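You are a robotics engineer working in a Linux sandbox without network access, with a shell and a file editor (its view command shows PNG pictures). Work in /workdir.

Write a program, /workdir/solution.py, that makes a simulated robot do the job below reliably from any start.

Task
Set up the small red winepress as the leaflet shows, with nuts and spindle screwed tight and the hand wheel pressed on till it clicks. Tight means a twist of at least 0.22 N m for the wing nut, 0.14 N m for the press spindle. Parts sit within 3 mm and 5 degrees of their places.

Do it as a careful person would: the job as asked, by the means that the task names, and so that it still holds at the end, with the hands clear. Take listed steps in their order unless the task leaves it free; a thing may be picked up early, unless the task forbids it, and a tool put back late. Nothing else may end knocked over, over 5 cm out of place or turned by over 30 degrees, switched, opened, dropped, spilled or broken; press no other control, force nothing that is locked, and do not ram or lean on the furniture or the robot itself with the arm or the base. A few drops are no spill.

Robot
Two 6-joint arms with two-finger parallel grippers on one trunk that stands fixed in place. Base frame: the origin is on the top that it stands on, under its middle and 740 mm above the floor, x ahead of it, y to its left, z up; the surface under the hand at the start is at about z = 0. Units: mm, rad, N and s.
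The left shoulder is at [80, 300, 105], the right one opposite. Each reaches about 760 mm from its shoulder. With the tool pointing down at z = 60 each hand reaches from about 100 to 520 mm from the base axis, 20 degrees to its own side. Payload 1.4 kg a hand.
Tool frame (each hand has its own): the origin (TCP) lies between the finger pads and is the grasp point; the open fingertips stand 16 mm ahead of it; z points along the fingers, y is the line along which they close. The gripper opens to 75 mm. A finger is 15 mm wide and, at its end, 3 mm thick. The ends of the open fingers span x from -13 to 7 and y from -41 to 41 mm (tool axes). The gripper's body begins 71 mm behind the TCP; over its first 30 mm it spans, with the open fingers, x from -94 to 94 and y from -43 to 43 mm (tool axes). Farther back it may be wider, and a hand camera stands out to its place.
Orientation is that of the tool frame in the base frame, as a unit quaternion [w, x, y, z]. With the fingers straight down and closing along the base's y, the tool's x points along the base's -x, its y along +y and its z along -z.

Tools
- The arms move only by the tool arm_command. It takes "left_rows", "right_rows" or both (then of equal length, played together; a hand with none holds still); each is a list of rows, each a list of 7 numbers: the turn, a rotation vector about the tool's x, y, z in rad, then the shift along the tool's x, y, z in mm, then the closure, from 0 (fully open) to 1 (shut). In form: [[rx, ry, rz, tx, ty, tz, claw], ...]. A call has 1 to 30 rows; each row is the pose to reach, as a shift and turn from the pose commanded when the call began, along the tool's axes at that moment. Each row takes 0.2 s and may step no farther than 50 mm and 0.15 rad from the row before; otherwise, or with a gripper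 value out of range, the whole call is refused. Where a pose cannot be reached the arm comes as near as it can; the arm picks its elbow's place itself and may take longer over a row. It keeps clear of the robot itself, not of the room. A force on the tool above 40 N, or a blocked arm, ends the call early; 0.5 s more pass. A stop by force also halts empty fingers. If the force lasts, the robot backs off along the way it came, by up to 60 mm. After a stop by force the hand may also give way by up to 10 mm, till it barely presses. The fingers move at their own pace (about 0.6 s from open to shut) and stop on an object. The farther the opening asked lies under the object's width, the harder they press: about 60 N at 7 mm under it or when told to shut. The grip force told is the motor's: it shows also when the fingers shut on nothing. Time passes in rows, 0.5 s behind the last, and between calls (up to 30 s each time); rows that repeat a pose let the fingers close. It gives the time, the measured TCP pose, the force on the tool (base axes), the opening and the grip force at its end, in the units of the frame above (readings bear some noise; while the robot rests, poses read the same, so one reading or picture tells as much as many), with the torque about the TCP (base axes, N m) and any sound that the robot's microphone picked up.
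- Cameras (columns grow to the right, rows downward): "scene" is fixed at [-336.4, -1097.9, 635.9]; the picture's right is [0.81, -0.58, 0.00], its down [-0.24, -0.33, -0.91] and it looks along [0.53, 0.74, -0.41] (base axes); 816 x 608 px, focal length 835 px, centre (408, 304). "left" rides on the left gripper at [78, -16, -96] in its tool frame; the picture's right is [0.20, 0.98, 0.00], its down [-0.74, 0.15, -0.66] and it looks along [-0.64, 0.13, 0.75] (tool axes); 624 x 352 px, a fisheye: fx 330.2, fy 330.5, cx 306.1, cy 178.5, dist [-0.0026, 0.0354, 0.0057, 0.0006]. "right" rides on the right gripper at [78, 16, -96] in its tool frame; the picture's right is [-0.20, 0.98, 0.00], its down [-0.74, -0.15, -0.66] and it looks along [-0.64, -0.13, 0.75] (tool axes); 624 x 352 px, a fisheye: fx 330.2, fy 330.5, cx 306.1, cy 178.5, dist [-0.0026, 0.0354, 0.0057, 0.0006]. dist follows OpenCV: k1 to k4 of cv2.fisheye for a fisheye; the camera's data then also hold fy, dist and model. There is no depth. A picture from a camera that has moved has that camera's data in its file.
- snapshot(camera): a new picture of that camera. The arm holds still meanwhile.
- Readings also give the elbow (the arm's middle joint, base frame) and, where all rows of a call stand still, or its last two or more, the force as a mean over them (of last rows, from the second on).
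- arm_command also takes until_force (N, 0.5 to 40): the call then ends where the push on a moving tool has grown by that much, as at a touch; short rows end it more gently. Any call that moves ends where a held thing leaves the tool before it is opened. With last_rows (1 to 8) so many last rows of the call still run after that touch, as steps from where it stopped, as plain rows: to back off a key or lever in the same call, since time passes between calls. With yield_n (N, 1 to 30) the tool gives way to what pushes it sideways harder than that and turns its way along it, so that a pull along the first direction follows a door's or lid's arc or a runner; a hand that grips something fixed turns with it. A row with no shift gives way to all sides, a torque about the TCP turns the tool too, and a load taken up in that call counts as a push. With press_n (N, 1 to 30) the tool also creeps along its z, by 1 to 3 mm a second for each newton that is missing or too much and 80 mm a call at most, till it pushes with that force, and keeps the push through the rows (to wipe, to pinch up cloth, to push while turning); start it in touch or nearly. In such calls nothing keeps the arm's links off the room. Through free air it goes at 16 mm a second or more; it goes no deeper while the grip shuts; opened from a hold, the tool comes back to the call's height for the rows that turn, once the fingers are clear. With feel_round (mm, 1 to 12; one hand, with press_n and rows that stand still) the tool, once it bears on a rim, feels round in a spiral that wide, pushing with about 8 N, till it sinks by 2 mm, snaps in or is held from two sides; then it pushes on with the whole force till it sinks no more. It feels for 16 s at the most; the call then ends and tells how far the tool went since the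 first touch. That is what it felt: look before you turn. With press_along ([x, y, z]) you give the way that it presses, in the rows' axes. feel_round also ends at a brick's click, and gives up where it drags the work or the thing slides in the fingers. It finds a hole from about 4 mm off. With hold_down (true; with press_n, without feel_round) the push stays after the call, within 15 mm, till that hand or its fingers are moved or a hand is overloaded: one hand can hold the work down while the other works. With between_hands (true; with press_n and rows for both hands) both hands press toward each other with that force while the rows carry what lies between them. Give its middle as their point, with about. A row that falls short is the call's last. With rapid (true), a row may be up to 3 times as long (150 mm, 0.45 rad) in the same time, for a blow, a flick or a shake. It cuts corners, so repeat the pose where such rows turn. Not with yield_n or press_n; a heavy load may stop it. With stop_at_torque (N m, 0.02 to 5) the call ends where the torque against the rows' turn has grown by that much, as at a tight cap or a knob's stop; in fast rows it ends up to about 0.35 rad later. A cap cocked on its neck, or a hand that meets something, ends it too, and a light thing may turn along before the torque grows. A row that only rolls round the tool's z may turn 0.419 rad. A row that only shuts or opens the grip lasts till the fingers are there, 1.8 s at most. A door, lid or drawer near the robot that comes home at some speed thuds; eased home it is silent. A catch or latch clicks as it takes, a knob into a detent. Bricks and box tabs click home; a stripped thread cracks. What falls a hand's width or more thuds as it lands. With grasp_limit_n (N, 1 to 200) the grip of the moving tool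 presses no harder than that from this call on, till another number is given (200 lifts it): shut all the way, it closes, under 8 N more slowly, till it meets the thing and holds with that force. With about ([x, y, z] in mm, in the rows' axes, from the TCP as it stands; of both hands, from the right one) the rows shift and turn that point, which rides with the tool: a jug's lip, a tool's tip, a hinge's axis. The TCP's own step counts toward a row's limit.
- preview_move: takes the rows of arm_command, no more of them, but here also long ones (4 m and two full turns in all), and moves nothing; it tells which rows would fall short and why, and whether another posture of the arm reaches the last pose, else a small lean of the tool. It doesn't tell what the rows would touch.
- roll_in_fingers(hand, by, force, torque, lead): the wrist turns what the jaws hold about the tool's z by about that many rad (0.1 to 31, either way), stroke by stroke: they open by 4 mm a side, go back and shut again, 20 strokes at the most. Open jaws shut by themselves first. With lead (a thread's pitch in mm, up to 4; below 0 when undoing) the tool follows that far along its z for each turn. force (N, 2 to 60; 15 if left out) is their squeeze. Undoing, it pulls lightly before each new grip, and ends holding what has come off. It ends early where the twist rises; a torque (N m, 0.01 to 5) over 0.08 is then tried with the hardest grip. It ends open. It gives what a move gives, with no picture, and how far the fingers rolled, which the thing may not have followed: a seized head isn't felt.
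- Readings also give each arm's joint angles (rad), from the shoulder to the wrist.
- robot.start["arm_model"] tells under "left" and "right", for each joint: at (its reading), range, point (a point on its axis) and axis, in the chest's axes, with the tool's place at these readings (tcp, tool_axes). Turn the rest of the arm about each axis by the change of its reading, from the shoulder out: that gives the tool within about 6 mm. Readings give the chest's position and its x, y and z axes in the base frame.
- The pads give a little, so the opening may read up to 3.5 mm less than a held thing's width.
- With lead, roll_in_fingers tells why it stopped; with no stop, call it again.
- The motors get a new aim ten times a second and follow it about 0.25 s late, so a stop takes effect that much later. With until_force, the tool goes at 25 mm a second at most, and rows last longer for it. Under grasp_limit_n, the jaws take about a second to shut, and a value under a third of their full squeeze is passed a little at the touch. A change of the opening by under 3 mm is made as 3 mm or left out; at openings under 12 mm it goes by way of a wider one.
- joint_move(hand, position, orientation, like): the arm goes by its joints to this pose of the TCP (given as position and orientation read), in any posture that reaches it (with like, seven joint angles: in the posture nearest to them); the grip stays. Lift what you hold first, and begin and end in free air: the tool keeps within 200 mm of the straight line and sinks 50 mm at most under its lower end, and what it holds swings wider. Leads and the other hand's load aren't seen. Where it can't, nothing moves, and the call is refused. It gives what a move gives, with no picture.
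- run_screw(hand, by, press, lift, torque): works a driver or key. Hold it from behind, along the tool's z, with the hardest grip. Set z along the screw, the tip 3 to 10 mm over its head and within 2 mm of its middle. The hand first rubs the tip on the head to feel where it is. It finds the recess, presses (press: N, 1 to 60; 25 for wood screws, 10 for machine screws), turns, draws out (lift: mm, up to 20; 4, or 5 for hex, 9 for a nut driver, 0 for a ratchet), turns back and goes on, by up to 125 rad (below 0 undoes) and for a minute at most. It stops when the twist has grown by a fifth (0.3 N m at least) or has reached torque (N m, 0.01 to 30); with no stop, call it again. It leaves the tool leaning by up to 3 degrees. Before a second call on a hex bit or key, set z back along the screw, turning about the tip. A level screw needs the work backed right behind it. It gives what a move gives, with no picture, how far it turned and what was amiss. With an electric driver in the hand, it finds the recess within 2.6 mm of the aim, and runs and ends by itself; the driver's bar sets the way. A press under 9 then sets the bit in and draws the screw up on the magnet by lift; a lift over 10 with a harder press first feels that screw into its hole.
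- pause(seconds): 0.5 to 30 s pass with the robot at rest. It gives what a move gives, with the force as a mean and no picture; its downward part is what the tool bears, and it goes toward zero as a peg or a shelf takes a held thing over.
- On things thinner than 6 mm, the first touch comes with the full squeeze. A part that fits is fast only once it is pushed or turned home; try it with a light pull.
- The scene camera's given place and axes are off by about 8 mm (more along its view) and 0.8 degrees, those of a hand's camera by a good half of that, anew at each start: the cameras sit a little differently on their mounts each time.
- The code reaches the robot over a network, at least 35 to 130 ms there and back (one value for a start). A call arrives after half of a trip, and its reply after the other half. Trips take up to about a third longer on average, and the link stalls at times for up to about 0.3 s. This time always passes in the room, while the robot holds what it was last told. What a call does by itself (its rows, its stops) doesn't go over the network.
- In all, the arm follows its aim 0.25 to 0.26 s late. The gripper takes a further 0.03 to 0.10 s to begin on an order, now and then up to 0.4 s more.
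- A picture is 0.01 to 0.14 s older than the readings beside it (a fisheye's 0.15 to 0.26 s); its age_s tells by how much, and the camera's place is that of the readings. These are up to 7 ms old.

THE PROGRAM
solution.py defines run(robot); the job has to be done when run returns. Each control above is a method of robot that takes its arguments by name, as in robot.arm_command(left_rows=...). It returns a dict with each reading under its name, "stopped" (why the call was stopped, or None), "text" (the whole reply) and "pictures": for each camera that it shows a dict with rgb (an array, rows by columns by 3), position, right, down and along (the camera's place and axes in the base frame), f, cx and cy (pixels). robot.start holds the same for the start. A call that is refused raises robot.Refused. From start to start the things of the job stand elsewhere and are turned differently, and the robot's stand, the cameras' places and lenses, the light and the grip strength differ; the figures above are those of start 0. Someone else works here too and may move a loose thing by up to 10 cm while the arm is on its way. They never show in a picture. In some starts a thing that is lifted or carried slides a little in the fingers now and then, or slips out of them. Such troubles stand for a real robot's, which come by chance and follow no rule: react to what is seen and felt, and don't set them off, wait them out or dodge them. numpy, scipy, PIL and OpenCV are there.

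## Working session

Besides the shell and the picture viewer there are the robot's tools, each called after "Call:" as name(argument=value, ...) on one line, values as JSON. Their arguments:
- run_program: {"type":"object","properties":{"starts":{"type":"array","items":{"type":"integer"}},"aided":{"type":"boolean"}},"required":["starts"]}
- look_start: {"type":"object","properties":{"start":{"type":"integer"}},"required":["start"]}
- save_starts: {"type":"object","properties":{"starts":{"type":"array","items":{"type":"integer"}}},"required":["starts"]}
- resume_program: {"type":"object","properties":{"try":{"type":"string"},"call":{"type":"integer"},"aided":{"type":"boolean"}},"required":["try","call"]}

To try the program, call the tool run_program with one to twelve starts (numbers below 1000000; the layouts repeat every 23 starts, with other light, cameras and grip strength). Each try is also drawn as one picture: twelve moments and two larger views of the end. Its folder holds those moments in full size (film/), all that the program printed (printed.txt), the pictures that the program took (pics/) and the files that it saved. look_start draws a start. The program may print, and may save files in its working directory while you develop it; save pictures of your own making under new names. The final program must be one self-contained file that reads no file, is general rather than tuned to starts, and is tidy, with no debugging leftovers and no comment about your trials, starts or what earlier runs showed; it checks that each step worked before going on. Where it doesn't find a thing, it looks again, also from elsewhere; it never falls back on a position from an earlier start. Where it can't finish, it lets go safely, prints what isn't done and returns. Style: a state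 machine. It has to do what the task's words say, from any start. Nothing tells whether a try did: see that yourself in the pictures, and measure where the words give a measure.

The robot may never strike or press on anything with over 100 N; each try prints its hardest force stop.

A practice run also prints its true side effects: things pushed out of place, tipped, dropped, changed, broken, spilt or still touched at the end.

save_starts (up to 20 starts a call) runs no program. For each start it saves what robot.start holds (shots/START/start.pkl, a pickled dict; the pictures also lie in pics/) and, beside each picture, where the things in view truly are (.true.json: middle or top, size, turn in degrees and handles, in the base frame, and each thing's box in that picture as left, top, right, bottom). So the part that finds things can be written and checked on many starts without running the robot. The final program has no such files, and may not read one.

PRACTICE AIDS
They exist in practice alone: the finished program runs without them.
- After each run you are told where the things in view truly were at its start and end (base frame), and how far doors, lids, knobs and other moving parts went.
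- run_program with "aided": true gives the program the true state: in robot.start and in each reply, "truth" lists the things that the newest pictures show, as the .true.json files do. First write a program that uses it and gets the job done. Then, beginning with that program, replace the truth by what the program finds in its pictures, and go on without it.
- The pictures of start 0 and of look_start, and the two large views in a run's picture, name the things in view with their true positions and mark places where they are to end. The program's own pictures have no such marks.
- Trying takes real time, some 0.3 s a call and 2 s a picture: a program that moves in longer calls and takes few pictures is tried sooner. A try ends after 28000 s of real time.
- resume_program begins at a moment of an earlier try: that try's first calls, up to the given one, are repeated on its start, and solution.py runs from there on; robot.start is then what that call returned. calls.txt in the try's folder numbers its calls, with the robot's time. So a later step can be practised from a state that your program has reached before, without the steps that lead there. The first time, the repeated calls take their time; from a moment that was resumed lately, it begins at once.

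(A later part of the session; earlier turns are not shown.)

```bash
cd /workdir && cat src/30_belief.py && cat src/78_parts.py
```

```text
# ---------------------------------------------------------------------------
# What is known about the arms and the things: one Gaussian over a tree of frames
# ---------------------------------------------------------------------------

class Unknown:
    """A pose or a list of numbers that the belief estimates."""

    def __init__(self, value, at):
        self.value, self.at = value, at


class Belief:
    def __init__(self):
        self.unknowns = []
        self.cov = np.zeros((0, 0))

    def add(self, value, spread):
        size = len(self.cov)
        self.unknowns.append(Unknown(value, slice(size, size + len(spread))))
        self.cov = np.pad(self.cov, (0, len(spread)))
        self.reset(self.unknowns[-1], value, spread)
        return self.unknowns[-1]

    def drop_after(self, count):
        del self.unknowns[count:]
        size = self.unknowns[-1].at.stop
        self.cov = self.cov[:size, :size]

    def reset(self, unknown, value, spread):
        unknown.value = value
        self.cov[unknown.at] = self.cov[:, unknown.at] = 0
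        self.loosen(unknown, spread)

    def loosen(self, unknown, spread):
        """Adds doubt: standard deviations, or a matrix whose columns are independent errors."""
        root = np.diag(spread) if np.ndim(spread) == 1 else spread
        self.cov[unknown.at, unknown.at] += root @ root.T

    def fade(self, unknown, kept, spread):
        """Lets a list of numbers drift back toward zero with the given spread."""
        unknown.value = unknown.value * kept
        self.cov[unknown.at] *= kept
        self.cov[:, unknown.at] *= kept
        self.loosen(unknown, np.sqrt(1 - kept ** 2) * spread)

    def save(self):
        return [unknown.value for unknown in self.unknowns], self.cov.copy()

    def restore(self, saved):
        for unknown, value in zip(self.unknowns, saved[0]):
            unknown.value = value
        self.cov = saved[1].copy()

    def update(self, rounds):
        """Iterated Kalman update. Each round lists (Jacobian, information, gradient) terms."""
        before, size = self.save()[0], len(self.cov)
        change, cov = np.zeros(size), self.cov
        for terms in rounds:
            information, gradient = np.zeros((size, size)), np.zeros(size)
            for G, H, g in terms:
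                used = np.flatnonzero(G.any(0))
                information[np.ix_(used, used)] += G[:, used].T @ H @ G[:, used]
                gradient += g @ G
            cov = np.linalg.solve(np.eye(size) + self.cov @ information, self.cov)
            change = cov @ (gradient + information @ change)
            for unknown, value in zip(self.unknowns, before):
                step = change[unknown.at]
                unknown.value = value + step if value.ndim == 1 else value @ motion(step)
        self.cov = (cov + cov.T) / 2


class Frame:
    """A frame whose pose in its parent frame is estimated."""

    def __init__(self, belief, parent, local):
        self.belief, self.parent, self.local = belief, parent, local

    @property
    def pose(self):
        return self.parent.pose @ self.local.value if self.parent else self.local.value

    def jacobian(self):
        """How the frame moves in the world with each number of the belief."""
        G = self.parent.jacobian() if self.parent else np.zeros((6, len(self.belief.cov)))
        G[:, self.local.at] += adjoint(self.pose)
        return G

    def relative(self, other):
        """This frame as the other sees it, and the Jacobian of that in its own axes."""
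        pose = self.pose
        return inv(other.pose) @ pose, adjoint(inv(pose)) @ (self.jacobian() - other.jacobian())


class Tool(Frame):
    """The true tool frame: joint readings plus their offsets, flex under gravity and slack."""

    def __init__(self, base, side, errors, slack, q):
        super().__init__(base.belief, base, None)
        self.side, self.errors, self.slack, self.q = side, errors, slack, q

    def joint_error(self, q):
        offset, flex = self.errors.value.reshape(2, 6)
        return offset + flex * gravity_torque(q) + self.slack.value

    def frames(self, q):
        return self.parent.pose @ np.array(links(q + self.joint_error(q), self.side))

    def pose_at(self, q):
        return self.parent.pose @ forward(q + self.joint_error(q), self.side)

    def joints_for(self, pose):
        """The joint readings at which the tool truly has this pose."""
        true = inverse(inv(self.parent.pose) @ pose, self.side)
        return true - self.joint_error(true - self.joint_error(true))

    @property
    def pose(self):
        return self.pose_at(self.q)

    def jacobian(self):
        columns = jacobian(self.frames(self.q), np.zeros(3)).T
        G = self.parent.jacobian()
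        G[:, self.errors.at] = np.c_[columns, columns * gravity_torque(self.q)]
        G[:, self.slack.at] = columns
        return G


class Thing(Frame):
    """A part, lying on the table, seated on another part or held by a tool."""

    def __init__(self, belief, kind):
        super().__init__(belief, None, belief.add(np.eye(4), np.zeros(6)))
        self.kind, self.shape = kind, SHAPES[kind]
        self.found = self.seated = False
        self.missed_at, self.ruled_out = [], []

    @property
    def known(self):
        return self.found and getattr(self.parent, "known", True)

    @property
    def root(self):
        """The thing at the bottom of the pile that this one is in."""
        return self.parent.root if isinstance(self.parent, Thing) else self

    @property
    def middle(self):
        return apply(self.pose, self.shape.middle)

    def errors(self, spread, frame):
        """Errors along and about a frame's axes (else the world's, through the middle) in the thing's own."""
        return adjoint(inv(self.pose) @ (shift(*self.middle) if frame is None else frame)) * spread

    def put(self, pose, spread, parent=None, frame=None):
        self.parent, self.found = parent, True
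        self.local.value = inv(parent.pose) @ pose if parent else pose
        self.belief.reset(self.local, self.local.value, self.errors(spread, frame))

    def loosen(self, spread, frame=None):
        self.belief.loosen(self.local, self.errors(spread, frame))
# ---------------------------------------------------------------------------
# How each part is held, where it goes and how it gets there
# ---------------------------------------------------------------------------

def spins(count):
    return turn(2, np.arange(count) * 2 * np.pi / count)


def either_way_up(kind, twins):
    return np.r_[twins, twins @ upside_down(kind)]


def key(z, xy=(0, 0), twist=0, down=0):
    """A pose relative to a seat (mm, degrees), with the force that the hand presses down with there (N)."""
    return np.array([*xy, z, 0, 0, twist * DEG, down], float)


def feel(rim, depth, twist=0, down=1.5):
    """Comes down on a rim without a push, and then presses on into it, turning to and fro."""
    return [key(rim - 1), key(rim - 2, twist=twist, down=down), key(rim - depth, twist=-twist, down=down)]


class Pinch(typing.NamedTuple):
    """The fingers close on a point of a part along `azimuth`, turned by `tilt` about the part's x axis.

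    The point lies `depth` ahead of the TCP. For a pinch that only just holds, the fingertips `sink` on to the table.
    The part's `width` there may be off by `leeway`; the fingers come to it `margin` wider. A pinch that is second
    best has a `cost`.
    """
    point: tuple
    azimuth: float
    width: float
    depth: float
    tilt: float = 0
    sink: float = 0
    leeway: float = 3
    margin: float = 15
    cost: float = 0


class Hold:
    """A pinch, with the tool pitched about the line along which the fingers close."""

    def __init__(self, pinch, pitch, fit_to_seat=False):
        self.pinch = (shift(*pinch.point) @ turn(0, pinch.tilt * DEG) @ turn(2, (pinch.azimuth - 90) * DEG)
                      @ turn(1, np.pi - pitch))
        self.pose, self.pitch, self.fit_to_seat = self.pinch @ shift(z=-pinch.depth), pitch, fit_to_seat
        self.width, self.sink, self.leeway = pinch.width, pinch.sink, pinch.leeway
        self.opening = min(FULL_OPENING, pinch.width + pinch.margin - pinch.sink)
        self.cost = norm(np.array(pinch.point[:2])) / 70 + pinch.cost

    def fits(self, opening):
        return self.width - 3 - self.leeway < opening < self.width + self.leeway


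class Part:
    """One step of the leaflet.

    `seats` lie in the frame of `base`. The part looks the same after each of the `twins` and fits its seat after each
    of the `turns`. `entry` leads through free air to just above the seat or its rim. `catch` finds the way past that
    rim, to below the height `caught`, with aims `stride` apart. `home` leads on to below the height `deep`, where the
    part is let go; if it then settles toward the arm, it is aimed farther by `overshoot`. The tool pitches by up to
    `pitch` degrees at the seat. The `spare` pinches serve only to move the part on the table, where it may be let go
    `askew` to topple by itself. Once in, the part can shift by about `play` mm and lean by about `lean` rad; it has to
    be seen within `near` mm of its seat.
    """

    def __init__(self, base, seats, twins, pinches, weight, entry, home, catch=(), caught=2.2, deep=2.2, stride=0.0,
                 turns=None, spare=(), askew=(), pitch=70, force=200, lift=16, play=0.4, lean=0.003, near=4.0,
                 overshoot=0.0):
        self.base, self.seats, self.weight, self.force, self.lift = base, seats, weight, force, lift
        self.play, self.near = np.array([play, play, 0.4, lean, lean, 0.03]), near
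        self.caught, self.deep, self.stride, self.overshoot = caught, deep, stride, overshoot
        self.twins, self.turns, self.layings = twins, twins if turns is None else turns, np.array([*twins, *askew])
        self.entry, self.catch, self.home = (np.reshape(keys, (-1, 7)) for keys in (entry, catch, home))
        self.course = np.r_[self.entry, self.catch[-1:], self.home[-1:]]
        self.course[:, 2] = self.course[:, 2].clip(0)
        self.holds = [Hold(pinch, angle * DEG, pinch in pinches and abs(angle) <= pitch)
                      for pinch in (*pinches, *spare) for angle in span(175, 5)]


class Thread:
    """How a screwed part is turned: the pinches to take it by, and the twist at which it is surely tight.

    Each pinch holds for so many small `steps` under load.
    """

    def __init__(self, lead, twins, pinches, steps, opening, force, snug, tight):
        self.lead, self.twins, self.pinches, self.opening, self.force = lead, twins, pinches, opening, force
        self.steps, self.snug, self.tight = steps, snug, tight


class Berth:
    """A seat, with the turn in which a part goes into it."""

    def __init__(self, base, seat, turned):
        self.base, self.seat, self.turned = base, seat, turned

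    frame = property(lambda self: self.base.pose @ self.seat)

    def pose(self, keys):
        return self.frame @ motion(keys[..., :6]) @ self.turned

    def place(self, thing):
        """A thing's pose as a key."""
        return np.r_[six_vector(inv(self.frame) @ thing.pose @ inv(self.turned)), 0]

    def offset(self, thing):
        """How far a thing is beside its seat and above it (mm), and how far it leans (rad)."""
        T = inv(self.frame) @ thing.pose
        return norm(T[:2, 3]), T[2, 3], angle_between(T[:3, 2], UP)

    def on_axis(self, thing):
        """The pose of a thing that stands straight over its seat, at the height and turn that it has."""
        T = inv(self.frame) @ thing.pose
        return self.frame @ shift(z=T[2, 3]) @ turn(2, heading(T[:, 0]))


ROUND = spins(24)
STUD_RIM = STUD_TOP - SHOULDER_Z
PLUNGER_SEAT = PLATE_TOP + PARCEL_HEIGHT + 1
SPINDLE_SEAT = PLUNGER_SEAT + PLUNGER_HEIGHT - SHOULDER_Z
SPINDLE_RIM = YOKE_HEIGHT - SPINDLE_SEAT
PARTS = {
    "beaker": Part(
        "press", [shift(*BEAKER_SPOT, SPOT_TOP)], twins=ROUND, weight=0.9, force=20,
        pinches=[Pinch((0, 0, 28), 0, 53, 10)],
        entry=[key(12, (-11, -11)), key(2, (-11, -11)), key(2)], home=[key(0)], near=1.6),
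    "ring": Part(
        "press", [shift(z=TRAY_FLOOR)], twins=spins(8), weight=3.7,
        pinches=[Pinch((47.3, 0, 15), azimuth, 18.6, 10) for azimuth in (0, 180)],
        entry=[key(16), key(7)], stride=0.8, home=[*feel(4, 3, 2), key(-1, down=1.5)]),
    "parcel": Part(
        "press", [shift(z=PLATE_TOP)], twins=either_way_up("parcel", ROUND), turns=ROUND, weight=0.7, force=4,
        pinches=[Pinch((0, 0, 23), 0, 58, 10), Pinch((0, 0, 28), 0, 58, 11, margin=12, cost=2)],
        entry=[key(26), key(4)], home=[key(0)], near=1.9),
    "stave": Part(
        "ring", spins(8) @ shift(x=SLOT_RADIUS), twins=either_way_up("stave", spins(2)), turns=spins(2), weight=0.17,
        pinches=[Pinch((0, 0, 78), 0, 12, 8), Pinch((0, 0, 78), 90, 26, 11), Pinch((0, 0, 78), 90, 26, 14.5, cost=2)],
        spare=[Pinch((0, 0, 45), 0, 12, 8, cost=1), Pinch((0, 0, 45), 90, 26, 13.5, cost=1)], lift=28,
        entry=[key(33), key(25.5)], catch=feel(RING_HEIGHT, 6, down=2), caught=17, stride=1.6,
        home=[key(3, down=1.5)], deep=15, lean=0.015),
    "hoop": Part(
        "ring", [shift(z=STAVE_LENGTH - HOOP_SKIRT)], twins=spins(8), weight=2.2,
        pinches=[Pinch((50.4, 0, 14.5), azimuth, 15, 11) for azimuth in (0, 180)],
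        entry=[key(24), key(16.5)], catch=feel(HOOP_SKIRT, 4, 2, 1), caught=11.5, stride=0.8,
        home=[key(6)], deep=9.5, play=1.2, near=2.7),
    "plunger": Part(
        "press", [shift(z=PLUNGER_SEAT)], twins=ROUND, weight=1.0,
        pinches=[Pinch((0, 0, 57), 0, 27.8, 10)],
        entry=[key(63), key(30), key(5)], home=[key(0.5)], deep=3, near=1.9, overshoot=1.1),
    "yoke": Part(
        "press", [shift(z=SHOULDER_Z) @ turn(2, np.pi / 2)], twins=spins(2), weight=3.9,
        pinches=[Pinch((x, 0, 9), 90, 27.8, 11, cost=6 * (abs(x) > 50)) for x in (0, -35, 35, -70, 70)],
        spare=[Pinch((x, -9, 7), 90, 14, 12, tilt=90, cost=abs(x) / 20) for x in (0, -35, 35, -70, 70)],
        askew=[inv(resting("yoke", 0)) @ resting("yoke", -35)],
        entry=[key(34), key(29.5)], catch=feel(STUD_RIM, 6, 1), caught=22.5, stride=0.8,
        home=[key(0, down=2)], deep=10),
    "nut": Part(
        "press", shift(y=np.array([-POST_Y, POST_Y]), z=SHOULDER_Z + YOKE_HEIGHT), twins=spins(2), turns=ROUND,
        weight=0.2, pitch=115,
        pinches=[Pinch((0, 0, 15), 0, 37.6, 12, margin=24), Pinch((0, 0, 15), 0, 37.6, 17.5, sink=4, cost=4)],
        spare=[Pinch((0, 0, 10.9), azimuth, 18, 12, tilt=90, leeway=7, margin=20) for azimuth in (90, -90)],
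        entry=[key(21), key(15)], catch=feel(STUD_RIM - YOKE_HEIGHT, 4, 4), caught=10.4, stride=0.8,
        home=[key(7, twist=-15, down=1.5)], deep=10.4),
    "spindle": Part(
        "yoke", [shift(z=SPINDLE_SEAT)], twins=spins(6), turns=ROUND, weight=1.3, pitch=115,
        pinches=[Pinch((0, 0, 56.5), 0, 29, 10)],
        spare=[Pinch((0, 0, 8), 0, 13.5, 13), Pinch((0, 0, 28), 0, 13.5, 12)],
        entry=[key(SPINDLE_RIM + 9), key(SPINDLE_RIM + 3.5)], catch=feel(SPINDLE_RIM, 5, 4), caught=SPINDLE_RIM - 1.4,
        stride=0.8, home=[key(SPINDLE_RIM - 6, twist=-15, down=1.5)], deep=SPINDLE_RIM - 0.3),
    "wheel": Part(
        "spindle", [shift(z=HEX_TOP)], twins=ROUND, weight=0.7,
        pinches=[Pinch((0, 0, 8), 0, 58, 12)],
        entry=[key(22), key(16.5)], catch=feel(PEG_TOP - HEX_TOP - 1, 5, 4), caught=11, stride=0.8,
        home=[key(2, down=3)], deep=11),
}
THREADS = {
    "nut": Thread(1.25, spins(2), [Pinch((0, 0, 16), 0, 37.6, 11), Pinch((-13, 0, 17), 90, 3.4, 12)], steps=(3, 20),
                  opening=56, force=200, snug=0.22, tight=0.36),
    "spindle": Thread(2.5, spins(72), [Pinch((0, 0, 56.5), 90, 28, 10)], steps=(20,),
                      opening=46, force=38, snug=0.18, tight=0.32),
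}
```

```bash
cd /workdir && cat src/85_hands.py
```

```text
# ---------------------------------------------------------------------------
# What one hand does: taking, fitting, screwing, pressing and letting go
# ---------------------------------------------------------------------------

MOVED_ON_TABLE = np.array([5, 5, 0.2, 0.002, 0.002, 0.1])
LEANING = np.array([0, 0, 0, 0.04, 0.04, 0])
IN_HAND = np.array([0.8, 0.25, 0.8, 0.006, 0.008, 0.01])
SLID_IN_HAND = np.array([1, 1, 4, 0.015, 0.015, 0.02])
SLIDES = shift(z=-np.arange(5, 21, 5))
LET_GO = np.array([1, 1, 1, 0.015, 0.015, 0.025])
ON_THREAD = np.array([0.2, 0.2, 0.3, 0.003, 0.003, 0.03])
PLAY = np.array([0.3, 0.3, 0.05, 0.001, 0.001, 0.005])
ROW_STEP = np.array([1, 1, 1, 0.02, 0.02, 0.03, 0.4])
SPIRAL = [key(0, np.sqrt(k) * np.array([np.cos(2.4 * k), np.sin(2.4 * k)])) for k in range(10)]
SWING = 0.55
HOVER = 40
TABLE = types.SimpleNamespace(pose=np.eye(4))


def bearing(pose):
    return heading(pose[:3, 1]) - np.pi / 2


def convincing(thing):
    """The support that a picture has to give a thing; less for one that was found again after a miss."""
    return CONVINCING * 0.8 ** len(thing.missed_at)


class Hand(Pilot):
    def __init__(self, scene, arm):
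        super().__init__(scene, arm)
        self.hold = self.grasped = None
        self.tried = []

    def pinch(self, hold):
        return self.arm.pose @ inv(hold.pose) @ hold.pinch

    def move_to(self, pose, speed=8, free=True):
        self.arm.follow(within_limits(self.arm.straight(pose), 0.015), speed, free)

    def settle_at(self, pose, tolerance, point=ORIGIN, swing=1.0):
        """Works off what the friction has left between a point of the tool and where the pose wants it."""
        for _ in range(4):
            if norm((apply(self.arm.pose, point) - apply(pose, point)) * [1, 1, 0.5]) < tolerance:
                break
            self.arm.settle(within_limits(self.arm.tool.joints_for(pose), 0.015), point, swing)

    def try_posture(self, pose):
        """Travels to a pose. The posture is noted, so that a step that has to be redone is done differently."""
        self.tried.append(self.arm.tool.joints_for(pose))
        self.travel(self.tried[-1])

    def inspect(self, thing, doubt, instead=None, as_wanted=lambda: True):
        """Looks at a thing, also from elsewhere unless it shows as wanted, and tells whether it was seen."""
        sights, seen = [], False
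        while True:
            turned = thing.pose @ spins(12)[1:6] if thing.kind == "nut" and thing.seated else ()
            shown = self.scene.examine(self.arm, thing, doubt, instead=instead, others=turned) > convincing(thing)
            if shown and as_wanted():
                return True
            sights.append(unit(thing.middle - self.arm.eye.pose[:3, 3]))
            seen, q = seen or shown, self.viewpoint(thing.middle, 190, 50, sights) if len(sights) < 3 else None
            if q is None:
                return seen
            self.travel(q)

    def look_round(self, point, distance, count):
        """Pictures of the table round a point, from several sides."""
        pictures = []
        self.withdraw()
        self.arm.grip(FULL_OPENING)
        for pitch, hidden_too in zip((75, 60, 60, 60) * 2, [False] * 4 + [True] * 4):
            sights = [unit(point - picture.eye.pose[:3, 3]) for picture in pictures]
            q = self.viewpoint(point, distance, pitch, sights, hidden_too) if len(pictures) < count else None
            if q is not None:
                self.travel(q)
                pictures.append(self.scene.search_picture(self.arm))
        return pictures

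    def look_everywhere(self):
        pictures = []
        for q, opening in zip(mirrored(SURVEY, self.arm.side), SURVEY_OPENINGS):
            if self.room(q[None], FULL_OPENING)[0] > WIDE - 6:
                self.arm.grip(opening)
                self.travel(q)
                pictures.append(self.scene.search_picture(self.arm))
        self.park()
        return pictures

    def approach(self, thing, twin, hold):
        """Goes down to a thing with open fingers, unless a picture on the way shows its place without it."""
        arm = self.arm
        grasp = thing.pose @ twin @ hold.pose
        top = apply(thing.pose, thing.shape.ends.reshape(-1, 3))[:, 2].max()
        doubt, least = MOVED_ON_TABLE + LEANING * (thing.parent is not None), 0.77 * convincing(thing)
        arm.grip(hold.opening)
        self.try_posture(shift(z=top + HOVER - grasp[2, 3]) @ grasp)
        if 0 < self.scene.examine(arm, thing, doubt) < least:
            return False
        self.move_to(shift(z=14) @ thing.pose @ twin @ hold.pose, 10)
        return not 0 < self.scene.examine(arm, thing, doubt / 3) < least

    def take(self, thing, twin, hold):
        """Pinches a thing and lifts it, out of its seat the way it came; tells whether the pinch was good."""
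        arm, part = self.arm, PARTS[thing.kind]
        pose, base = thing.pose @ twin, self.scene.one(part.base)
        lifts = part.entry[::-1, :3] @ base.pose[:3, :3].T if thing.parent is base else [part.lift * UP]
        self.move_to(pose @ hold.pose, 5)
        self.settle_at(pose @ hold.pose, 1.6, FINGERTIP, 0.75)
        if hold.sink:
            rows = arm.tool.joints_for(descent(*-hold.sink * np.linspace(0, 1.5, 12).clip(0, 1)) @ pose @ hold.pose)
            arm.bear(rows, FINGERTIP, np.linspace(-1, 1.5, 12).clip(0), SWING * np.linspace(1, 0, 12))
        else:
            arm.relax()
        off = six_vector(inv(pose @ hold.pinch) @ self.pinch(hold))
        arm.grip(0, part.force)
        if not hold.fits(arm.opening):
            arm.grip(hold.opening)
            return False
        self.hold, arm.held, arm.emptied = hold, thing, False
        thing.missed_at, thing.ruled_out = [], []
        pinched = self.pinch(hold)
        thing.put(pinched @ inv(hold.pinch @ motion(off * [1, 0, 1, 0, 1, 0])), IN_HAND, arm.tool, pinched)
        self.grasped = thing.local.value
        arm.friction.expect_load(part.weight, apply(thing.local.value, thing.shape.middle))
        for lifted in shift(*np.transpose(lifts)) @ arm.pose:
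            self.move_to(lifted, 6)
        self.look_at_load()
        return True

    def has_load(self):
        return self.arm.opening > 2.5 and not self.arm.emptied

    def look_at_load(self):
        if not self.has_load():
            raise Trouble(f"the {self.arm.held.kind} has slipped out of the fingers")
        arm, pinch = self.arm, shift(*self.pinch(self.hold)[:3, 3])
        self.scene.examine(arm, arm.held, SLID_IN_HAND, pinch, arm.pose @ self.grasped, SLIDES @ arm.held.pose)

    def tool_pose(self, pose):
        """Where the tool is when its load has this pose."""
        return pose @ inv(self.arm.held.local.value)

    def guide(self, berth, start, keys):
        """Aims the load from one key to the next; the soft arm yields to what it touches."""
        keys = np.r_[[start], keys]
        counts = (np.abs(np.diff(keys, axis=0)) / ROW_STEP).max(1).astype(int) + 1
        rows = [np.linspace(a, b, n + 1)[1:] for a, b, n in zip(keys, keys[1:], counts)]
        rows = np.concatenate(rows + [keys[-1:]] * 6)
        swings = SWING * np.minimum(1, np.arange(len(rows))[::-1] / 6)
        q = self.arm.tool.joints_for(self.tool_pose(berth.pose(rows)))
        self.arm.bear(q, self.arm.held.local.value[:3, 3], rows[:, 6], swings)
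        if not self.hold.fits(self.arm.opening):
            self.arm.emptied = True
            raise Trouble(f"the {self.arm.held.kind} was pushed out of the fingers")

    def line_up(self, berth, place):
        thing = self.arm.held
        self.move_to(self.tool_pose(berth.pose(place)), 4)
        berth.base.loosen(PLAY)
        self.look_at_load()
        if not self.hold.fits(self.arm.opening):
            raise Trouble(f"the {thing.kind} has turned in the fingers")
        self.settle_at(self.tool_pose(berth.pose(place)), 0.8, thing.local.value[:3, 3])

    def try_seat(self, berth, start, aim, allowance):
        """One try to get the load from `start` to where it is let go; its height may read high by `allowance`."""
        thing = self.arm.held
        part = PARTS[thing.kind]
        last = start + aim
        self.line_up(berth, last)
        if len(part.catch):
            self.guide(berth, last, part.catch + aim)
            if berth.offset(thing)[1] > part.caught + allowance:
                return False
            aim = key(0, berth.place(thing)[:2])
            last = part.catch[-1] + aim
        self.guide(berth, last, part.home + aim)
        aside, above, _ = berth.offset(thing)
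        return above < part.deep and (part.stride > 0 or aside < 1.1)

    def insert(self, berth):
        """Carries the load to its seat and tries, aiming a little differently each time, till it is in."""
        arm, part = self.arm, PARTS[self.arm.held.kind]
        self.try_posture(self.tool_pose(berth.pose(part.entry[0])))
        self.look_at_load()
        for place in part.entry[1:-1]:
            self.move_to(self.tool_pose(berth.pose(place)), 6)
        start = part.entry[-1]
        for tries, aim in enumerate(SPIRAL):
            if self.try_seat(berth, start, aim * part.stride, min(0.3 * tries, 1.2)):
                return
            arm.relax()
            height = berth.offset(arm.held)[1]
            start = key(max(start[2], height + 3))
            self.move_to(shift(z=start[2] - height) @ arm.pose, 4, False)
        for place in part.entry[-2::-1]:
            self.move_to(self.tool_pose(berth.pose(place)), 6)
        raise Trouble(f"the {arm.held.kind} doesn't go into its seat")

    def fall(self, spots):
        """How far above some spots on the table the load has to be let go, because the hand is in the way."""
        return (self.dip(self.tool_pose(spots), self.hold.opening) - 1).clip(0, 20)

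    def set_down(self, spot):
        thing, over = self.arm.held, shift(z=self.fall(spot)) @ spot
        self.try_posture(self.tool_pose(shift(z=18) @ over))
        self.look_at_load()
        self.move_to(self.tool_pose(shift(z=4) @ over), 4, False)
        place = shift(*over[:3, 3])
        self.guide(Berth(TABLE, place, inv(place) @ over), key(4), [key(-1), key(-1, down=0.5)])
        self.let_go(None)
        thing.put(shift(*(thing.pose - spot)[:2, 3]) @ spot, ON_TABLE)

    def let_go(self, parent):
        arm, thing = self.arm, self.arm.held
        arm.friction.expect_load(0.0)
        arm.relax()
        thing.put(thing.pose, LET_GO, parent)
        arm.held = None
        arm.grip(min(FULL_OPENING, arm.opening + 9))

    def drag(self, thing, hooked, pull):
        """Draws a thing over the table with the shut fingertips."""
        arm, before = self.arm, thing.middle
        arm.grip(0, 10)
        self.try_posture(shift(z=25) @ hooked)
        self.scene.examine(arm, thing, MOVED_ON_TABLE)
        hooked = shift(*(thing.middle - before)[:2]) @ hooked
        self.move_to(shift(z=10) @ hooked, 5)
        self.settle_at(shift(z=10) @ hooked, 2, FINGER_EDGE)
        self.move_to(hooked, 4, False)
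        self.move_to(shift(*pull + 8 * unit(pull)) @ hooked, 6, False)
        arm.relax()
        self.move_to(shift(*25 * UP - 6 * unit(pull)) @ arm.pose, 6, False)
        thing.put(shift(*pull) @ thing.pose, ON_TABLE)

    def press(self, wheel, thumb):
        """Presses two fingertips on the wheel's web, harder and harder, till it has clicked and sinks no more."""
        arm = self.arm
        arm.grip(THUMB_OPENING)
        self.travel(arm.tool.joints_for(shift(*apply(wheel.pose, (WEB_TOP + 14) * UP)) @ thumb))
        self.scene.examine(arm, wheel, LET_GO)
        pose = shift(*apply(wheel.pose, WEB_TOP * UP)) @ thumb
        self.move_to(shift(z=8) @ pose, 4)
        self.settle_at(shift(z=8) @ pose, 1, FINGER_EDGE)
        self.move_to(shift(z=-2) @ pose, 3, False)
        rows, forces = np.tile(arm.tool.joints_for(shift(z=-2) @ pose), (5, 1)), np.zeros(5)
        for force in CLICK_FORCES:
            forces, height = np.linspace(forces[-1], force, 6)[1:], arm.pose[2, 3]
            arm.bear(rows, FINGER_EDGE, forces)
            if arm.clicked and force > 25 and height - arm.pose[2, 3] < 2 or norm((arm.pose - pose)[:2, 3]) > 8:
                break
        arm.bear(rows, FINGER_EDGE, np.linspace(forces[-1], 0, 5))
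        self.move_to(shift(z=16) @ pose, 6, False)


class Screwing:
    """Turns a part on its thread, stroke by stroke, between the bearings `high` and `low`."""

    def __init__(self, thing, hand, grips, low, high):
        self.thing, self.hand, self.arm, self.thread = thing, hand, hand.arm, THREADS[thing.kind]
        self.grips, self.low, self.high = grips, low, high
        self.grip, self.strokes, self.snug, self.mark = None, 0, False, self.thread.tight

    axis = property(lambda self: shift(*self.thing.pose[:3, 3]))
    bearing = property(lambda self: self.low + (bearing(self.arm.pose) - self.low + 0.6) % (2 * np.pi) - 0.6)

    def come_down(self, grip, start):
        """Lowers the open fingers round the part: at the bearing `start`, unless a joint is near its limit there."""
        arm, hand = self.arm, self.hand
        poses = turn(2, np.r_[start, np.linspace(self.high, self.low, 12)]) @ self.grips[grip]
        pose = poses[joint_room(arm.tool.joints_for(shift(z=20) @ self.axis @ poses)).clip(None, 0.12).argmax()]
        hand.try_posture(shift(z=20) @ self.axis @ pose)
        hand.scene.examine(arm, self.thing, 3 * ON_THREAD)
        hand.move_to(self.axis @ pose, 5)
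        self.grip = grip

    def take_hold(self):
        """Goes back round the part with open fingers, and pinches it as far back as it allows."""
        arm, hand, thread = self.arm, self.hand, self.thread
        period = 2 * np.pi / len(thread.twins)
        yaw = heading(self.thing.pose[:, 0])
        starts = [self.high - (self.high - yaw - (pinch.azimuth - 90) * DEG) % period for pinch in thread.pinches]
        grip, start = int(np.argmax(starts)), max(starts)
        arm.grip(thread.opening)
        arm.fix_aim()
        if self.grip is None:
            self.come_down(grip, start)
        part = np.linspace(0, 1, 12)[1:]
        way = turn(2, self.bearing + part * (start - self.bearing)) @ between(*self.grips[[self.grip, grip]], part)
        arm.follow(arm.tool.joints_for(self.axis @ way), 42)
        if self.strokes % 3 == 0 or self.snug:
            hand.scene.examine(arm, self.thing, 3 * ON_THREAD)
        pose = self.axis @ turn(2, start) @ self.grips[grip]
        if norm((arm.pose - pose)[:3, 3]) > 5:
            hand.move_to(pose, 5)
        hand.settle_at(pose, 2.2)
        arm.relax()
        arm.grip(0, thread.force)
        self.grip, self.strokes = grip, self.strokes + 1
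        if not max(0.5, thread.pinches[grip].width - 6) < arm.opening < thread.pinches[grip].width + 4:
            raise Trouble(f"the fingers closed to {arm.opening:.0f} mm on the {self.thing.kind}")
        self.held_at, self.held = self.bearing, (arm.pose, self.thing.pose)

    def screwed(self, angles):
        """The motion of the part when it is turned on from where it was pinched."""
        origin = self.held[1][:3, 3]
        return shift(z=-angles * self.thread.lead / (2 * np.pi)) @ about(origin, turn(2, -angles))

    def postures(self, angles):
        return self.arm.tool.joints_for(self.screwed(angles) @ self.held[0])

    def turn_through(self, rows, **options):
        try:
            self.arm.send(self.arm.lead_for(np.r_[rows, rows[-1:]]), **options)
        finally:
            self.thing.put(self.screwed(self.held_at - self.bearing) @ self.held[1], ON_THREAD, self.thing.parent)

    def run_down(self):
        """A whole stroke, unless the part comes snug on the way."""
        rows = paced(self.postures(np.linspace(0, self.held_at - self.low, 30)), 33)
        try:
            self.turn_through(rows, stop_at_torque=self.thread.snug)
        except Trouble:
            if "torque" not in str(self.arm.reply["stopped"]):
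                raise
            self.snug = True
        self.snug |= self.arm.twist > self.thread.snug

    def tighten(self):
        """Turns on in small steps, and tells whether the twist has reached its mark.

        The mark has a reserve over the twist that is asked for, part of which is given up if the grip keeps slipping.
        """
        arm, opening, twists = self.arm, self.arm.opening, [0.0]
        for angle in np.arange(self.held_at - self.bearing, self.held_at - self.low + 0.05, 4 * DEG)[1:]:
            self.turn_through(self.postures(angle - np.array([2, 0]) * DEG))
            twists.append(arm.twist)
            if twists[-1] > self.mark * (1 if twists[-2] > 0.7 * self.mark else 1.5):
                return True
            strained = sum(twist > 0.6 * self.thread.snug for twist in twists)
            if abs(arm.opening - opening) > 2 or strained >= self.thread.steps[self.grip]:
                break
        if len(twists) > 1:
            self.snug = max(twists) > 0.6 * self.thread.snug
        if max(twists) > max(0.7 * self.mark, twists[-1]):
            self.mark = max(0.94 * self.mark, 0.8 * self.thread.tight)
        return False

    def let_go(self):
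        self.arm.relax()
        self.arm.grip(self.thread.opening)
        self.arm.fix_aim()
        self.hand.withdraw()
```

```bash
cd /workdir && cat src/70_scene.py && cat dev/keep.py
```

```text
# ---------------------------------------------------------------------------
# The scene: both arms and all things, kept up to date from pictures
# ---------------------------------------------------------------------------

# Postures of the left arm (mirrored for the right) whose pictures cover its side of the table.
SURVEY = np.array([
    [1.3, -0.15, 1.5, 1.4, 0.7, -1.9], [1.1, 0.2, 1.35, 1.3, 0.95, -1.85], [1.05, -0.35, 1.85, 1.4, 0.95, -1.85],
    [0.05, -0.1, 1.55, 1.25, 0.8, -1.8], [-0.35, 0.1, 1.25, 1.3, 0.45, -1.8], [-0.2, -0.4, 1.55, 1.45, 0, 0],
    [-0.35, -0.2, 1.55, 1.45, -0.8, 1.85], [0.25, -0.1, 1.65, 1.3, -0.85, 1.8], [-0.3, -0.55, 1.85, 1.45, -0.9, 1.8]])
SURVEY_OPENINGS = (75, 15, 45, 15, 15, 75, 15, 30, 15)
PARK = np.array([0.6, -0.5, 1.6, 1.35, 0, 0])
FINDING_ORDER = ("press", "ring", "hoop", "yoke", "rack", "block", "plunger", "wheel", "beaker", "parcel",
                 "spindle", "nut")
ON_TABLE = np.array([1, 1, 0.02, 2e-4, 2e-4, 0.02])
TUMBLED = np.array([2, 2, 2, 0.04, 0.04, 0.04])
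ALIKE_UPSIDE_DOWN = ("ring", "parcel", "stave", "yoke", "wheel")
CONVINCING, DOUBTFUL = 0.62, 0.45
COARSE_TO_FINE = ((12, 5), (8, 2.5), (4, 1.3), (3, 0.8))


def mirrored(q, side):
    return q * [side, 1, 1, 1, side, side]


class Sighting:
    """A shape that is fixed to a frame, as one picture shows it."""

    def __init__(self, picture, frame, shape, screens, reach, offset=np.eye(4)):
        self.picture, self.frame, self.offset = picture, frame, offset
        self.edges = Edges(picture, shape, self.pose, screens, reach)

    @property
    def pose(self):
        return inv(self.picture.eye.pose) @ self.frame.pose @ self.offset

    def term(self, blur):
        T, G = self.frame.relative(self.picture.eye)
        return (adjoint(inv(self.offset)) @ G, *self.edges.pull(T @ self.offset, blur))


class Scene:
    def __init__(self, robot):
        self.belief = Belief()
        self.arms = [Arm(robot, self.belief, hand) for hand in ("left", "right")]
        counts = dict.fromkeys(SHAPES, 1) | {"stave": 8, "nut": 2}
        self.things = [Thing(self.belief, kind) for kind, count in counts.items() for _ in range(count)]
        self.press, self.bench, self.searching = self.one("press"), None, False
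        for stave, place in zip(self.all("stave"), RACK_PLACES):
            stave.put(place, [0.4, 0.4, 0.1, 0.002, 0.002, 0.01], self.one("rack"))

    def all(self, kind):
        return [thing for thing in self.things if thing.kind == kind]

    def one(self, kind):
        return self.all(kind)[0]

    def fit(self, sightings, schedule):
        """Updates the belief from the sightings that `sightings(reach)` makes, coarse to fine."""
        def rounds():
            for reach, blur in schedule:
                seen = [sighting for sighting in sightings(reach) if sighting.edges.count > 3]
                for _ in range(3):
                    yield [sighting.term(blur) for sighting in seen]
        self.belief.update(rounds())

    def sightings(self, pictures, things, reach):
        known = [thing for thing in self.things if thing.known]
        poses = np.array([thing.pose for thing in known])
        for picture in pictures:
            seen = inv(picture.eye.pose) @ poses
            middles = np.array([apply(T, thing.shape.middle) for T, thing in zip(seen, known)])
            cones = cone(middles, [thing.shape.radius for thing in known])
            for k, thing in enumerate(known):
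                if thing in things and angle_between(middles[k], UP) < 1.0 + cones[k]:
                    near = np.flatnonzero(angle_between(middles, middles[k]) < cones + cones[k])
                    screens = [apply(seen[j], known[j].shape.triangles) for j in near if j != k]
                    yield Sighting(picture, thing, thing.shape, [picture.gripper] + screens, reach)

    def finger_sightings(self, pictures, reach):
        for picture, side in itertools.product(pictures, (1, -1)):
            aside = side * picture.opening / 2
            others = np.r_[GRIPPER_BODY.triangles, THICK_FINGERS[-side].triangles - [0, aside, 0]]
            screens = [apply(inv(picture.eye.local.value), others)]
            yield Sighting(picture, picture.eye.parent, FINGERS[side], screens, reach, shift(y=aside))

    def survey(self):
        """Takes pictures from above with both hands. Each keeps the arm's slack at its moment."""
        for arm in self.arms:
            arm.fix_aim()
            part = np.linspace(0, 1, 9)[1:]
            lean = turn(2, arm.q[0]) @ turn(1, -0.55 * part) @ turn(2, -arm.q[0])
            lift = shift(z=(270 - arm.pose[2, 3]) * part) @ about(arm.pose[:3, 3], lean) @ arm.pose
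            arm.follow(np.r_[arm.tool.joints_for(lift), [mirrored(PARK, arm.side)]])
        pictures = []
        for arm in self.arms:
            for q, opening in zip(mirrored(SURVEY, arm.side), SURVEY_OPENINGS):
                arm.claw = 1 - opening / FULL_OPENING
                arm.follow(np.linspace(arm.q, q, 30))
                tool = Tool(arm.tool.parent, arm.side, arm.tool.errors, self.belief.add(np.zeros(6), SLACK), arm.q)
                pictures.append(arm.snapshot(Frame(self.belief, tool, arm.eye.local)))
            arm.follow(np.linspace(arm.q, mirrored(PARK, arm.side), 30))
        return pictures

    def find_mount(self, arm, pictures):
        """Tries the camera all round its given place, and keeps the place from which the fingers fit best."""
        seen = list(self.finger_sightings([picture for picture in pictures if picture.wood is arm.wood], 30))
        moves = shift(*lattice(span(8, 1), span(8, 1), span(12, 2)).T)
        scores = sum(sighting.edges.agreement(inv(moves) @ sighting.pose, 2).sum(1) for sighting in seen)
        arm.eye.local.value = arm.eye.local.value @ moves[scores.argmax()]

    def calibrate(self, pictures):
        """Finds the arms' errors from the fingers, from shared features and from the table's plane."""
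        for arm in self.arms:
            self.find_mount(arm, pictures)
        self.fit(lambda reach: self.finger_sightings(pictures, reach), COARSE_TO_FINE[1:])
        for picture in pictures:
            picture.place_gripper()
        features = {picture: picture.features() for picture in pictures}
        overlaps = [Overlap(a, b, features) for a, b in itertools.combinations(pictures, 2)]
        overlaps = [overlap for overlap in overlaps if overlap.rays.shape[1] >= 8]
        self.belief.update([overlap.term(blur) for overlap in overlaps] for blur in (30, 20, 12, 8, 5, 3, 2, 1, 1))
        table = table_plane(pictures)
        for arm in self.arms:
            arm.tool.parent.local.value = inv(table) @ arm.tool.parent.pose
        ahead = level_grid((120, -150), (500, 150), 10).reshape(-1, 3)
        for arm in self.arms:
            own = [(picture, apply(inv(picture.eye.pose), ahead)) for picture in pictures if picture.wood is arm.wood]
            seen = [picture.tints_at(points[picture.shows(points, [picture.gripper])]) for picture, points in own]
            arm.wood[:] = np.median(np.concatenate(seen), 0)
        return overlaps

    def take_stock(self):
        """Surveys the table, calibrates both arms and finds the things."""
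        lasting = len(self.belief.unknowns)
        pictures = self.survey()
        overlaps = self.calibrate(pictures)
        top = TopView(pictures, AREA)
        self.bench = Bench(top)
        sheet = find_leaflet(np.concatenate([overlap.points() for overlap in overlaps]))
        if sheet is not None:
            self.one("leaflet").put(sheet, ON_TABLE * [2, 2, 1, 1, 1, 0.5])
        for kind in FINDING_ORDER:
            for thing in self.all(kind):
                self.locate(thing, top)
        self.fit(lambda reach: self.sightings(pictures, self.parts(), reach), COARSE_TO_FINE[2:])
        self.belief.drop_after(lasting)

    def parts(self):
        return [thing for thing in self.things if thing.known and thing.kind != "leaflet"]

    def support(self, picture, thing):
        """How well the picture bears out a thing's outline, against what is usual; 0 if it hardly shows it."""
        for sighting in self.sightings([picture], [thing], 3):
            if sighting.edges.count > 12:
                return sighting.edges.agreement(sighting.pose, 0.9).mean() / USUAL_SUPPORT[thing.kind]
        return 0.0

    def examine(self, arm, thing, doubt, frame=None, instead=None, others=()):
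        """Fits the scene to a new picture and tells how well it bears the thing out.

        The fit is tried with the thing as it was, shifted by `doubt`, at `instead` and at each of the `others`;
        if none of these convinces, also with the arm farther off. A thing that no fit finds is left as it was.
        """
        picture, eye = arm.snapshot(), arm.eye.pose[:3, 3]
        near = [other for other in self.parts()
                if other is thing or norm(other.middle - eye) < 200 + other.shape.radius]
        before = self.belief.save()

        def attempt(scale, handicap, pose=None, wide=False):
            self.belief.restore(before)
            if pose is not None:
                thing.local.value = thing.local.value @ inv(thing.pose) @ pose
            thing.loosen(scale * doubt, frame)
            self.belief.loosen(arm.tool.slack, 3 * SLACK * wide)
            thing.root.loosen(3 * ON_TABLE * (wide and thing.root is not thing))
            self.fit(lambda reach: self.sightings([picture], near, reach), ((26, 10),) * wide + COARSE_TO_FINE)
            support = self.support(picture, thing)
            return support - handicap, support, self.belief.save()

        outcomes = [attempt(0.1, 0), attempt(1, 0.1)] + ([] if instead is None else [attempt(0.3, -0.03, instead)])
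        outcomes += [attempt(0.5, 0.07, pose) for pose in others]
        if max(outcome[1] for outcome in outcomes) < CONVINCING + 0.15:
            outcomes += [attempt(0.1, 0.1, instead, True), attempt(2.5, 0.15, None, True)]
        _, support, state = max(outcomes, key=lambda outcome: outcome[0])
        self.belief.restore(state if support > DOUBTFUL else before)
        if support <= DOUBTFUL:
            near = [other for other in near if other is not thing]
            self.fit(lambda reach: self.sightings([picture], near, reach), COARSE_TO_FINE)
        return support

    def search_picture(self, arm):
        """A picture with the robot and the outlines of the known things blotted out. It keeps its camera's place."""
        picture, before = arm.snapshot(), self.belief.save()
        self.fit(lambda reach: self.sightings([picture], self.parts(), reach), COARSE_TO_FINE)
        into, known = inv(arm.eye.pose), [thing for thing in self.things if thing.known]
        outlines = [sighting.edges for sighting in self.sightings([picture], known, 1) if sighting.edges.count]
        balls = np.concatenate([other.balls()[:-3 if other is arm else None] for other in self.arms])
        picture.blot(outlines, apply(into, balls[:, :3]), balls[:, 3])
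        picture.screens = [(apply(into, thing.middle), thing.shape.radius,
                            apply(into @ thing.pose, thing.shape.triangles)) for thing in known]
        picture.eye = types.SimpleNamespace(pose=arm.eye.pose, local=arm.eye.local)
        self.belief.restore(before)
        return picture

    def gaps(self, points):
        """How far points are from the table and the things."""
        return np.minimum(self.distance(points, 60), points[..., 2])

    def on_bench(self, thing, points):
        """Which points are over the part of the table on which a thing may be."""
        leaflet = self.one("leaflet")
        sheet = apply(inv(leaflet.pose), points * [1, 1, 0])
        usable = (self.bench.inset(points) > (-70 if thing.missed_at else -30)) & (stand_distance(points) > 3)
        return usable & ~(leaflet.found & (sheet[..., 0] > 0) & (np.abs(sheet[..., 1]) < 230))

    def resting_guesses(self, thing, top, rests, count):
        """The best fits to a top view of a thing that rests on the free table."""
        staves = [stave.local.value for stave in self.all("stave") if stave.parent is thing and stave.found]
        shape = make_rack(staves) if thing.kind == "rack" else thing.shape
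        allowed = self.on_bench(thing, top.grid) & (self.distance(top.grid + 4 * UP, 10) > 3)

        def overlap(pose):
            return -self.distance(apply(pose, shape.skin), 20).min()

        found = [pair for rest, period in rests
                 for pair in top.candidates(thing.kind, shape, rest, period, allowed, count)]
        poses = [pose for score, pose in sorted(found, key=lambda pair: -pair[0]) if score > 0 and overlap(pose) < 8]
        guesses = [Guess(thing.kind, shape, pose, top.pictures) for pose in poses[:count]]
        return [guess for guess in guesses if overlap(guess.pose) < 5]

    def tumbled_guesses(self, thing, pictures, area, count):
        """The best fits of a part that may lean on other things or lie on top of them."""
        swarm = Swarm(thing.kind, pictures)
        points = (level_grid(*area, 5)[:, :, None] + np.arange(4, 200, 5)[:, None] * UP).reshape(-1, 3)
        points = points[swarm.colour(points) > 0.3]
        gaps = self.gaps(points)
        points = points[(gaps > 1) & (gaps < 2 * thing.shape.radius) & self.on_bench(thing, points)]
        found = [pair for flock in swarm.flocks(points, count) for pair in swarm.climb(flock, self.gaps)]
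        found.sort(key=lambda pair: -pair[0])
        for pose in distinct([pose for _, pose in found], thing.shape)[:count]:
            guess = Guess(thing.kind, thing.shape, pose, pictures, True)
            gaps = np.sort(self.gaps(apply(guess.pose, thing.shape.skin)))
            guess.support -= 0.15 * (gaps[0] > 10 or gaps[15] < -5 or gaps[90] < 2)
            yield guess
            rest = nearest_rest(thing.kind, guess.pose, PARTS[thing.kind].twins)
            if np.abs(apply(rest - guess.pose, thing.shape.skin)[:, 2]).max() < 7:
                yield Guess(thing.kind, thing.shape, rest, pictures)

    def accept(self, thing, guess):
        pose = guess.or_reversed().pose
        if thing.kind in ALIKE_UPSIDE_DOWN and pose[2, 2] < 0:
            pose = pose @ upside_down(thing.kind)
        thing.put(pose, TUMBLED if guess.free else 2 * ON_TABLE)
        self.bench.take_in(apply(thing.pose, guess.shape.skin))

    def locate(self, thing, top):
        """Looks for a thing that stands as usual, wherever the table is free."""
        thing.found, count = False, 3 if thing.shape.radius > 50 else 12
        guesses = self.resting_guesses(thing, top, RESTS[thing.kind][:1], count)
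        best = max(guesses, key=lambda guess: guess.merit, default=None)
        if best and best.merit > 0.15:
            self.accept(thing, best)

    def leads(self, thing, pictures, area):
        """Guesses at how a lost thing lies in an area, each at another place, the likeliest first."""
        def promise(guess):
            return guess.quality - 0.1 * guess.free

        def misses(guess):
            places = thing.missed_at + thing.ruled_out if thing.kind in PARTS else []
            return sum(norm(guess.middle - place) < 15 for place in places)

        count, leads = 30 if area is AREA else 14, []
        guesses = self.resting_guesses(thing, TopView(pictures, area), RESTS[thing.kind], count)
        guesses += self.tumbled_guesses(thing, pictures, area, count) if thing.kind in PARTS else []
        for guess in guesses:
            guess.support -= 0.1 * (self.bench.inset(guess.middle) < -5)
        for guess in sorted(guesses, key=promise, reverse=True):
            if guess.quality > 0.25 and all(norm(guess.middle - lead.middle) > 30 for lead in leads):
                leads.append(guess)
        return sorted(leads, key=lambda guess: 0.12 * misses(guess) - promise(guess))

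    def distance(self, points, enough, but=()):
        """The distance of points from the things, exact up to `enough`."""
        nearest = np.full(points.shape[:-1], float(enough))
        solids = [(thing.shape, thing.pose) for thing in self.things if thing.known and thing not in but]
        for shape, pose in solids:
            offsets = points - apply(pose, shape.middle)
            near = np.einsum("...i,...i", offsets, offsets) < (shape.radius + enough) ** 2
            if near.any():
                nearest[near] = np.minimum(nearest[near], shape.distance(apply(inv(pose), points[near])))
        return nearest
import pickle, io
def _names():
    g = globals(); m = {id(v): ('g', k) for k, v in g.items() if isinstance(v, (type, Shape))}
    m.update({id(v): ('s', k) for k, v in SHAPES.items()})
    m.update({id(v): ('p', k) for k, v in g.get('PARTS', {}).items()}); return m
def save(obj, path):
    m = _names()
    class P(pickle.Pickler):
        def persistent_id(s, o):
            if type(o).__name__ in ('Recorder', 'Replay', 'Fake') : return ('r', 0)
            return m.get(id(o))
    with open(path, 'wb') as f: P(f).dump(obj)
def restore(path, robot=None):
    class U(pickle.Unpickler):
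        def persistent_load(s, p): return robot if p[0] == 'r' else {'g': globals(), 's': SHAPES, 'p': globals().get('PARTS')}[p[0]][p[1]]
    with open(path, 'rb') as f: return U(f).load()
```

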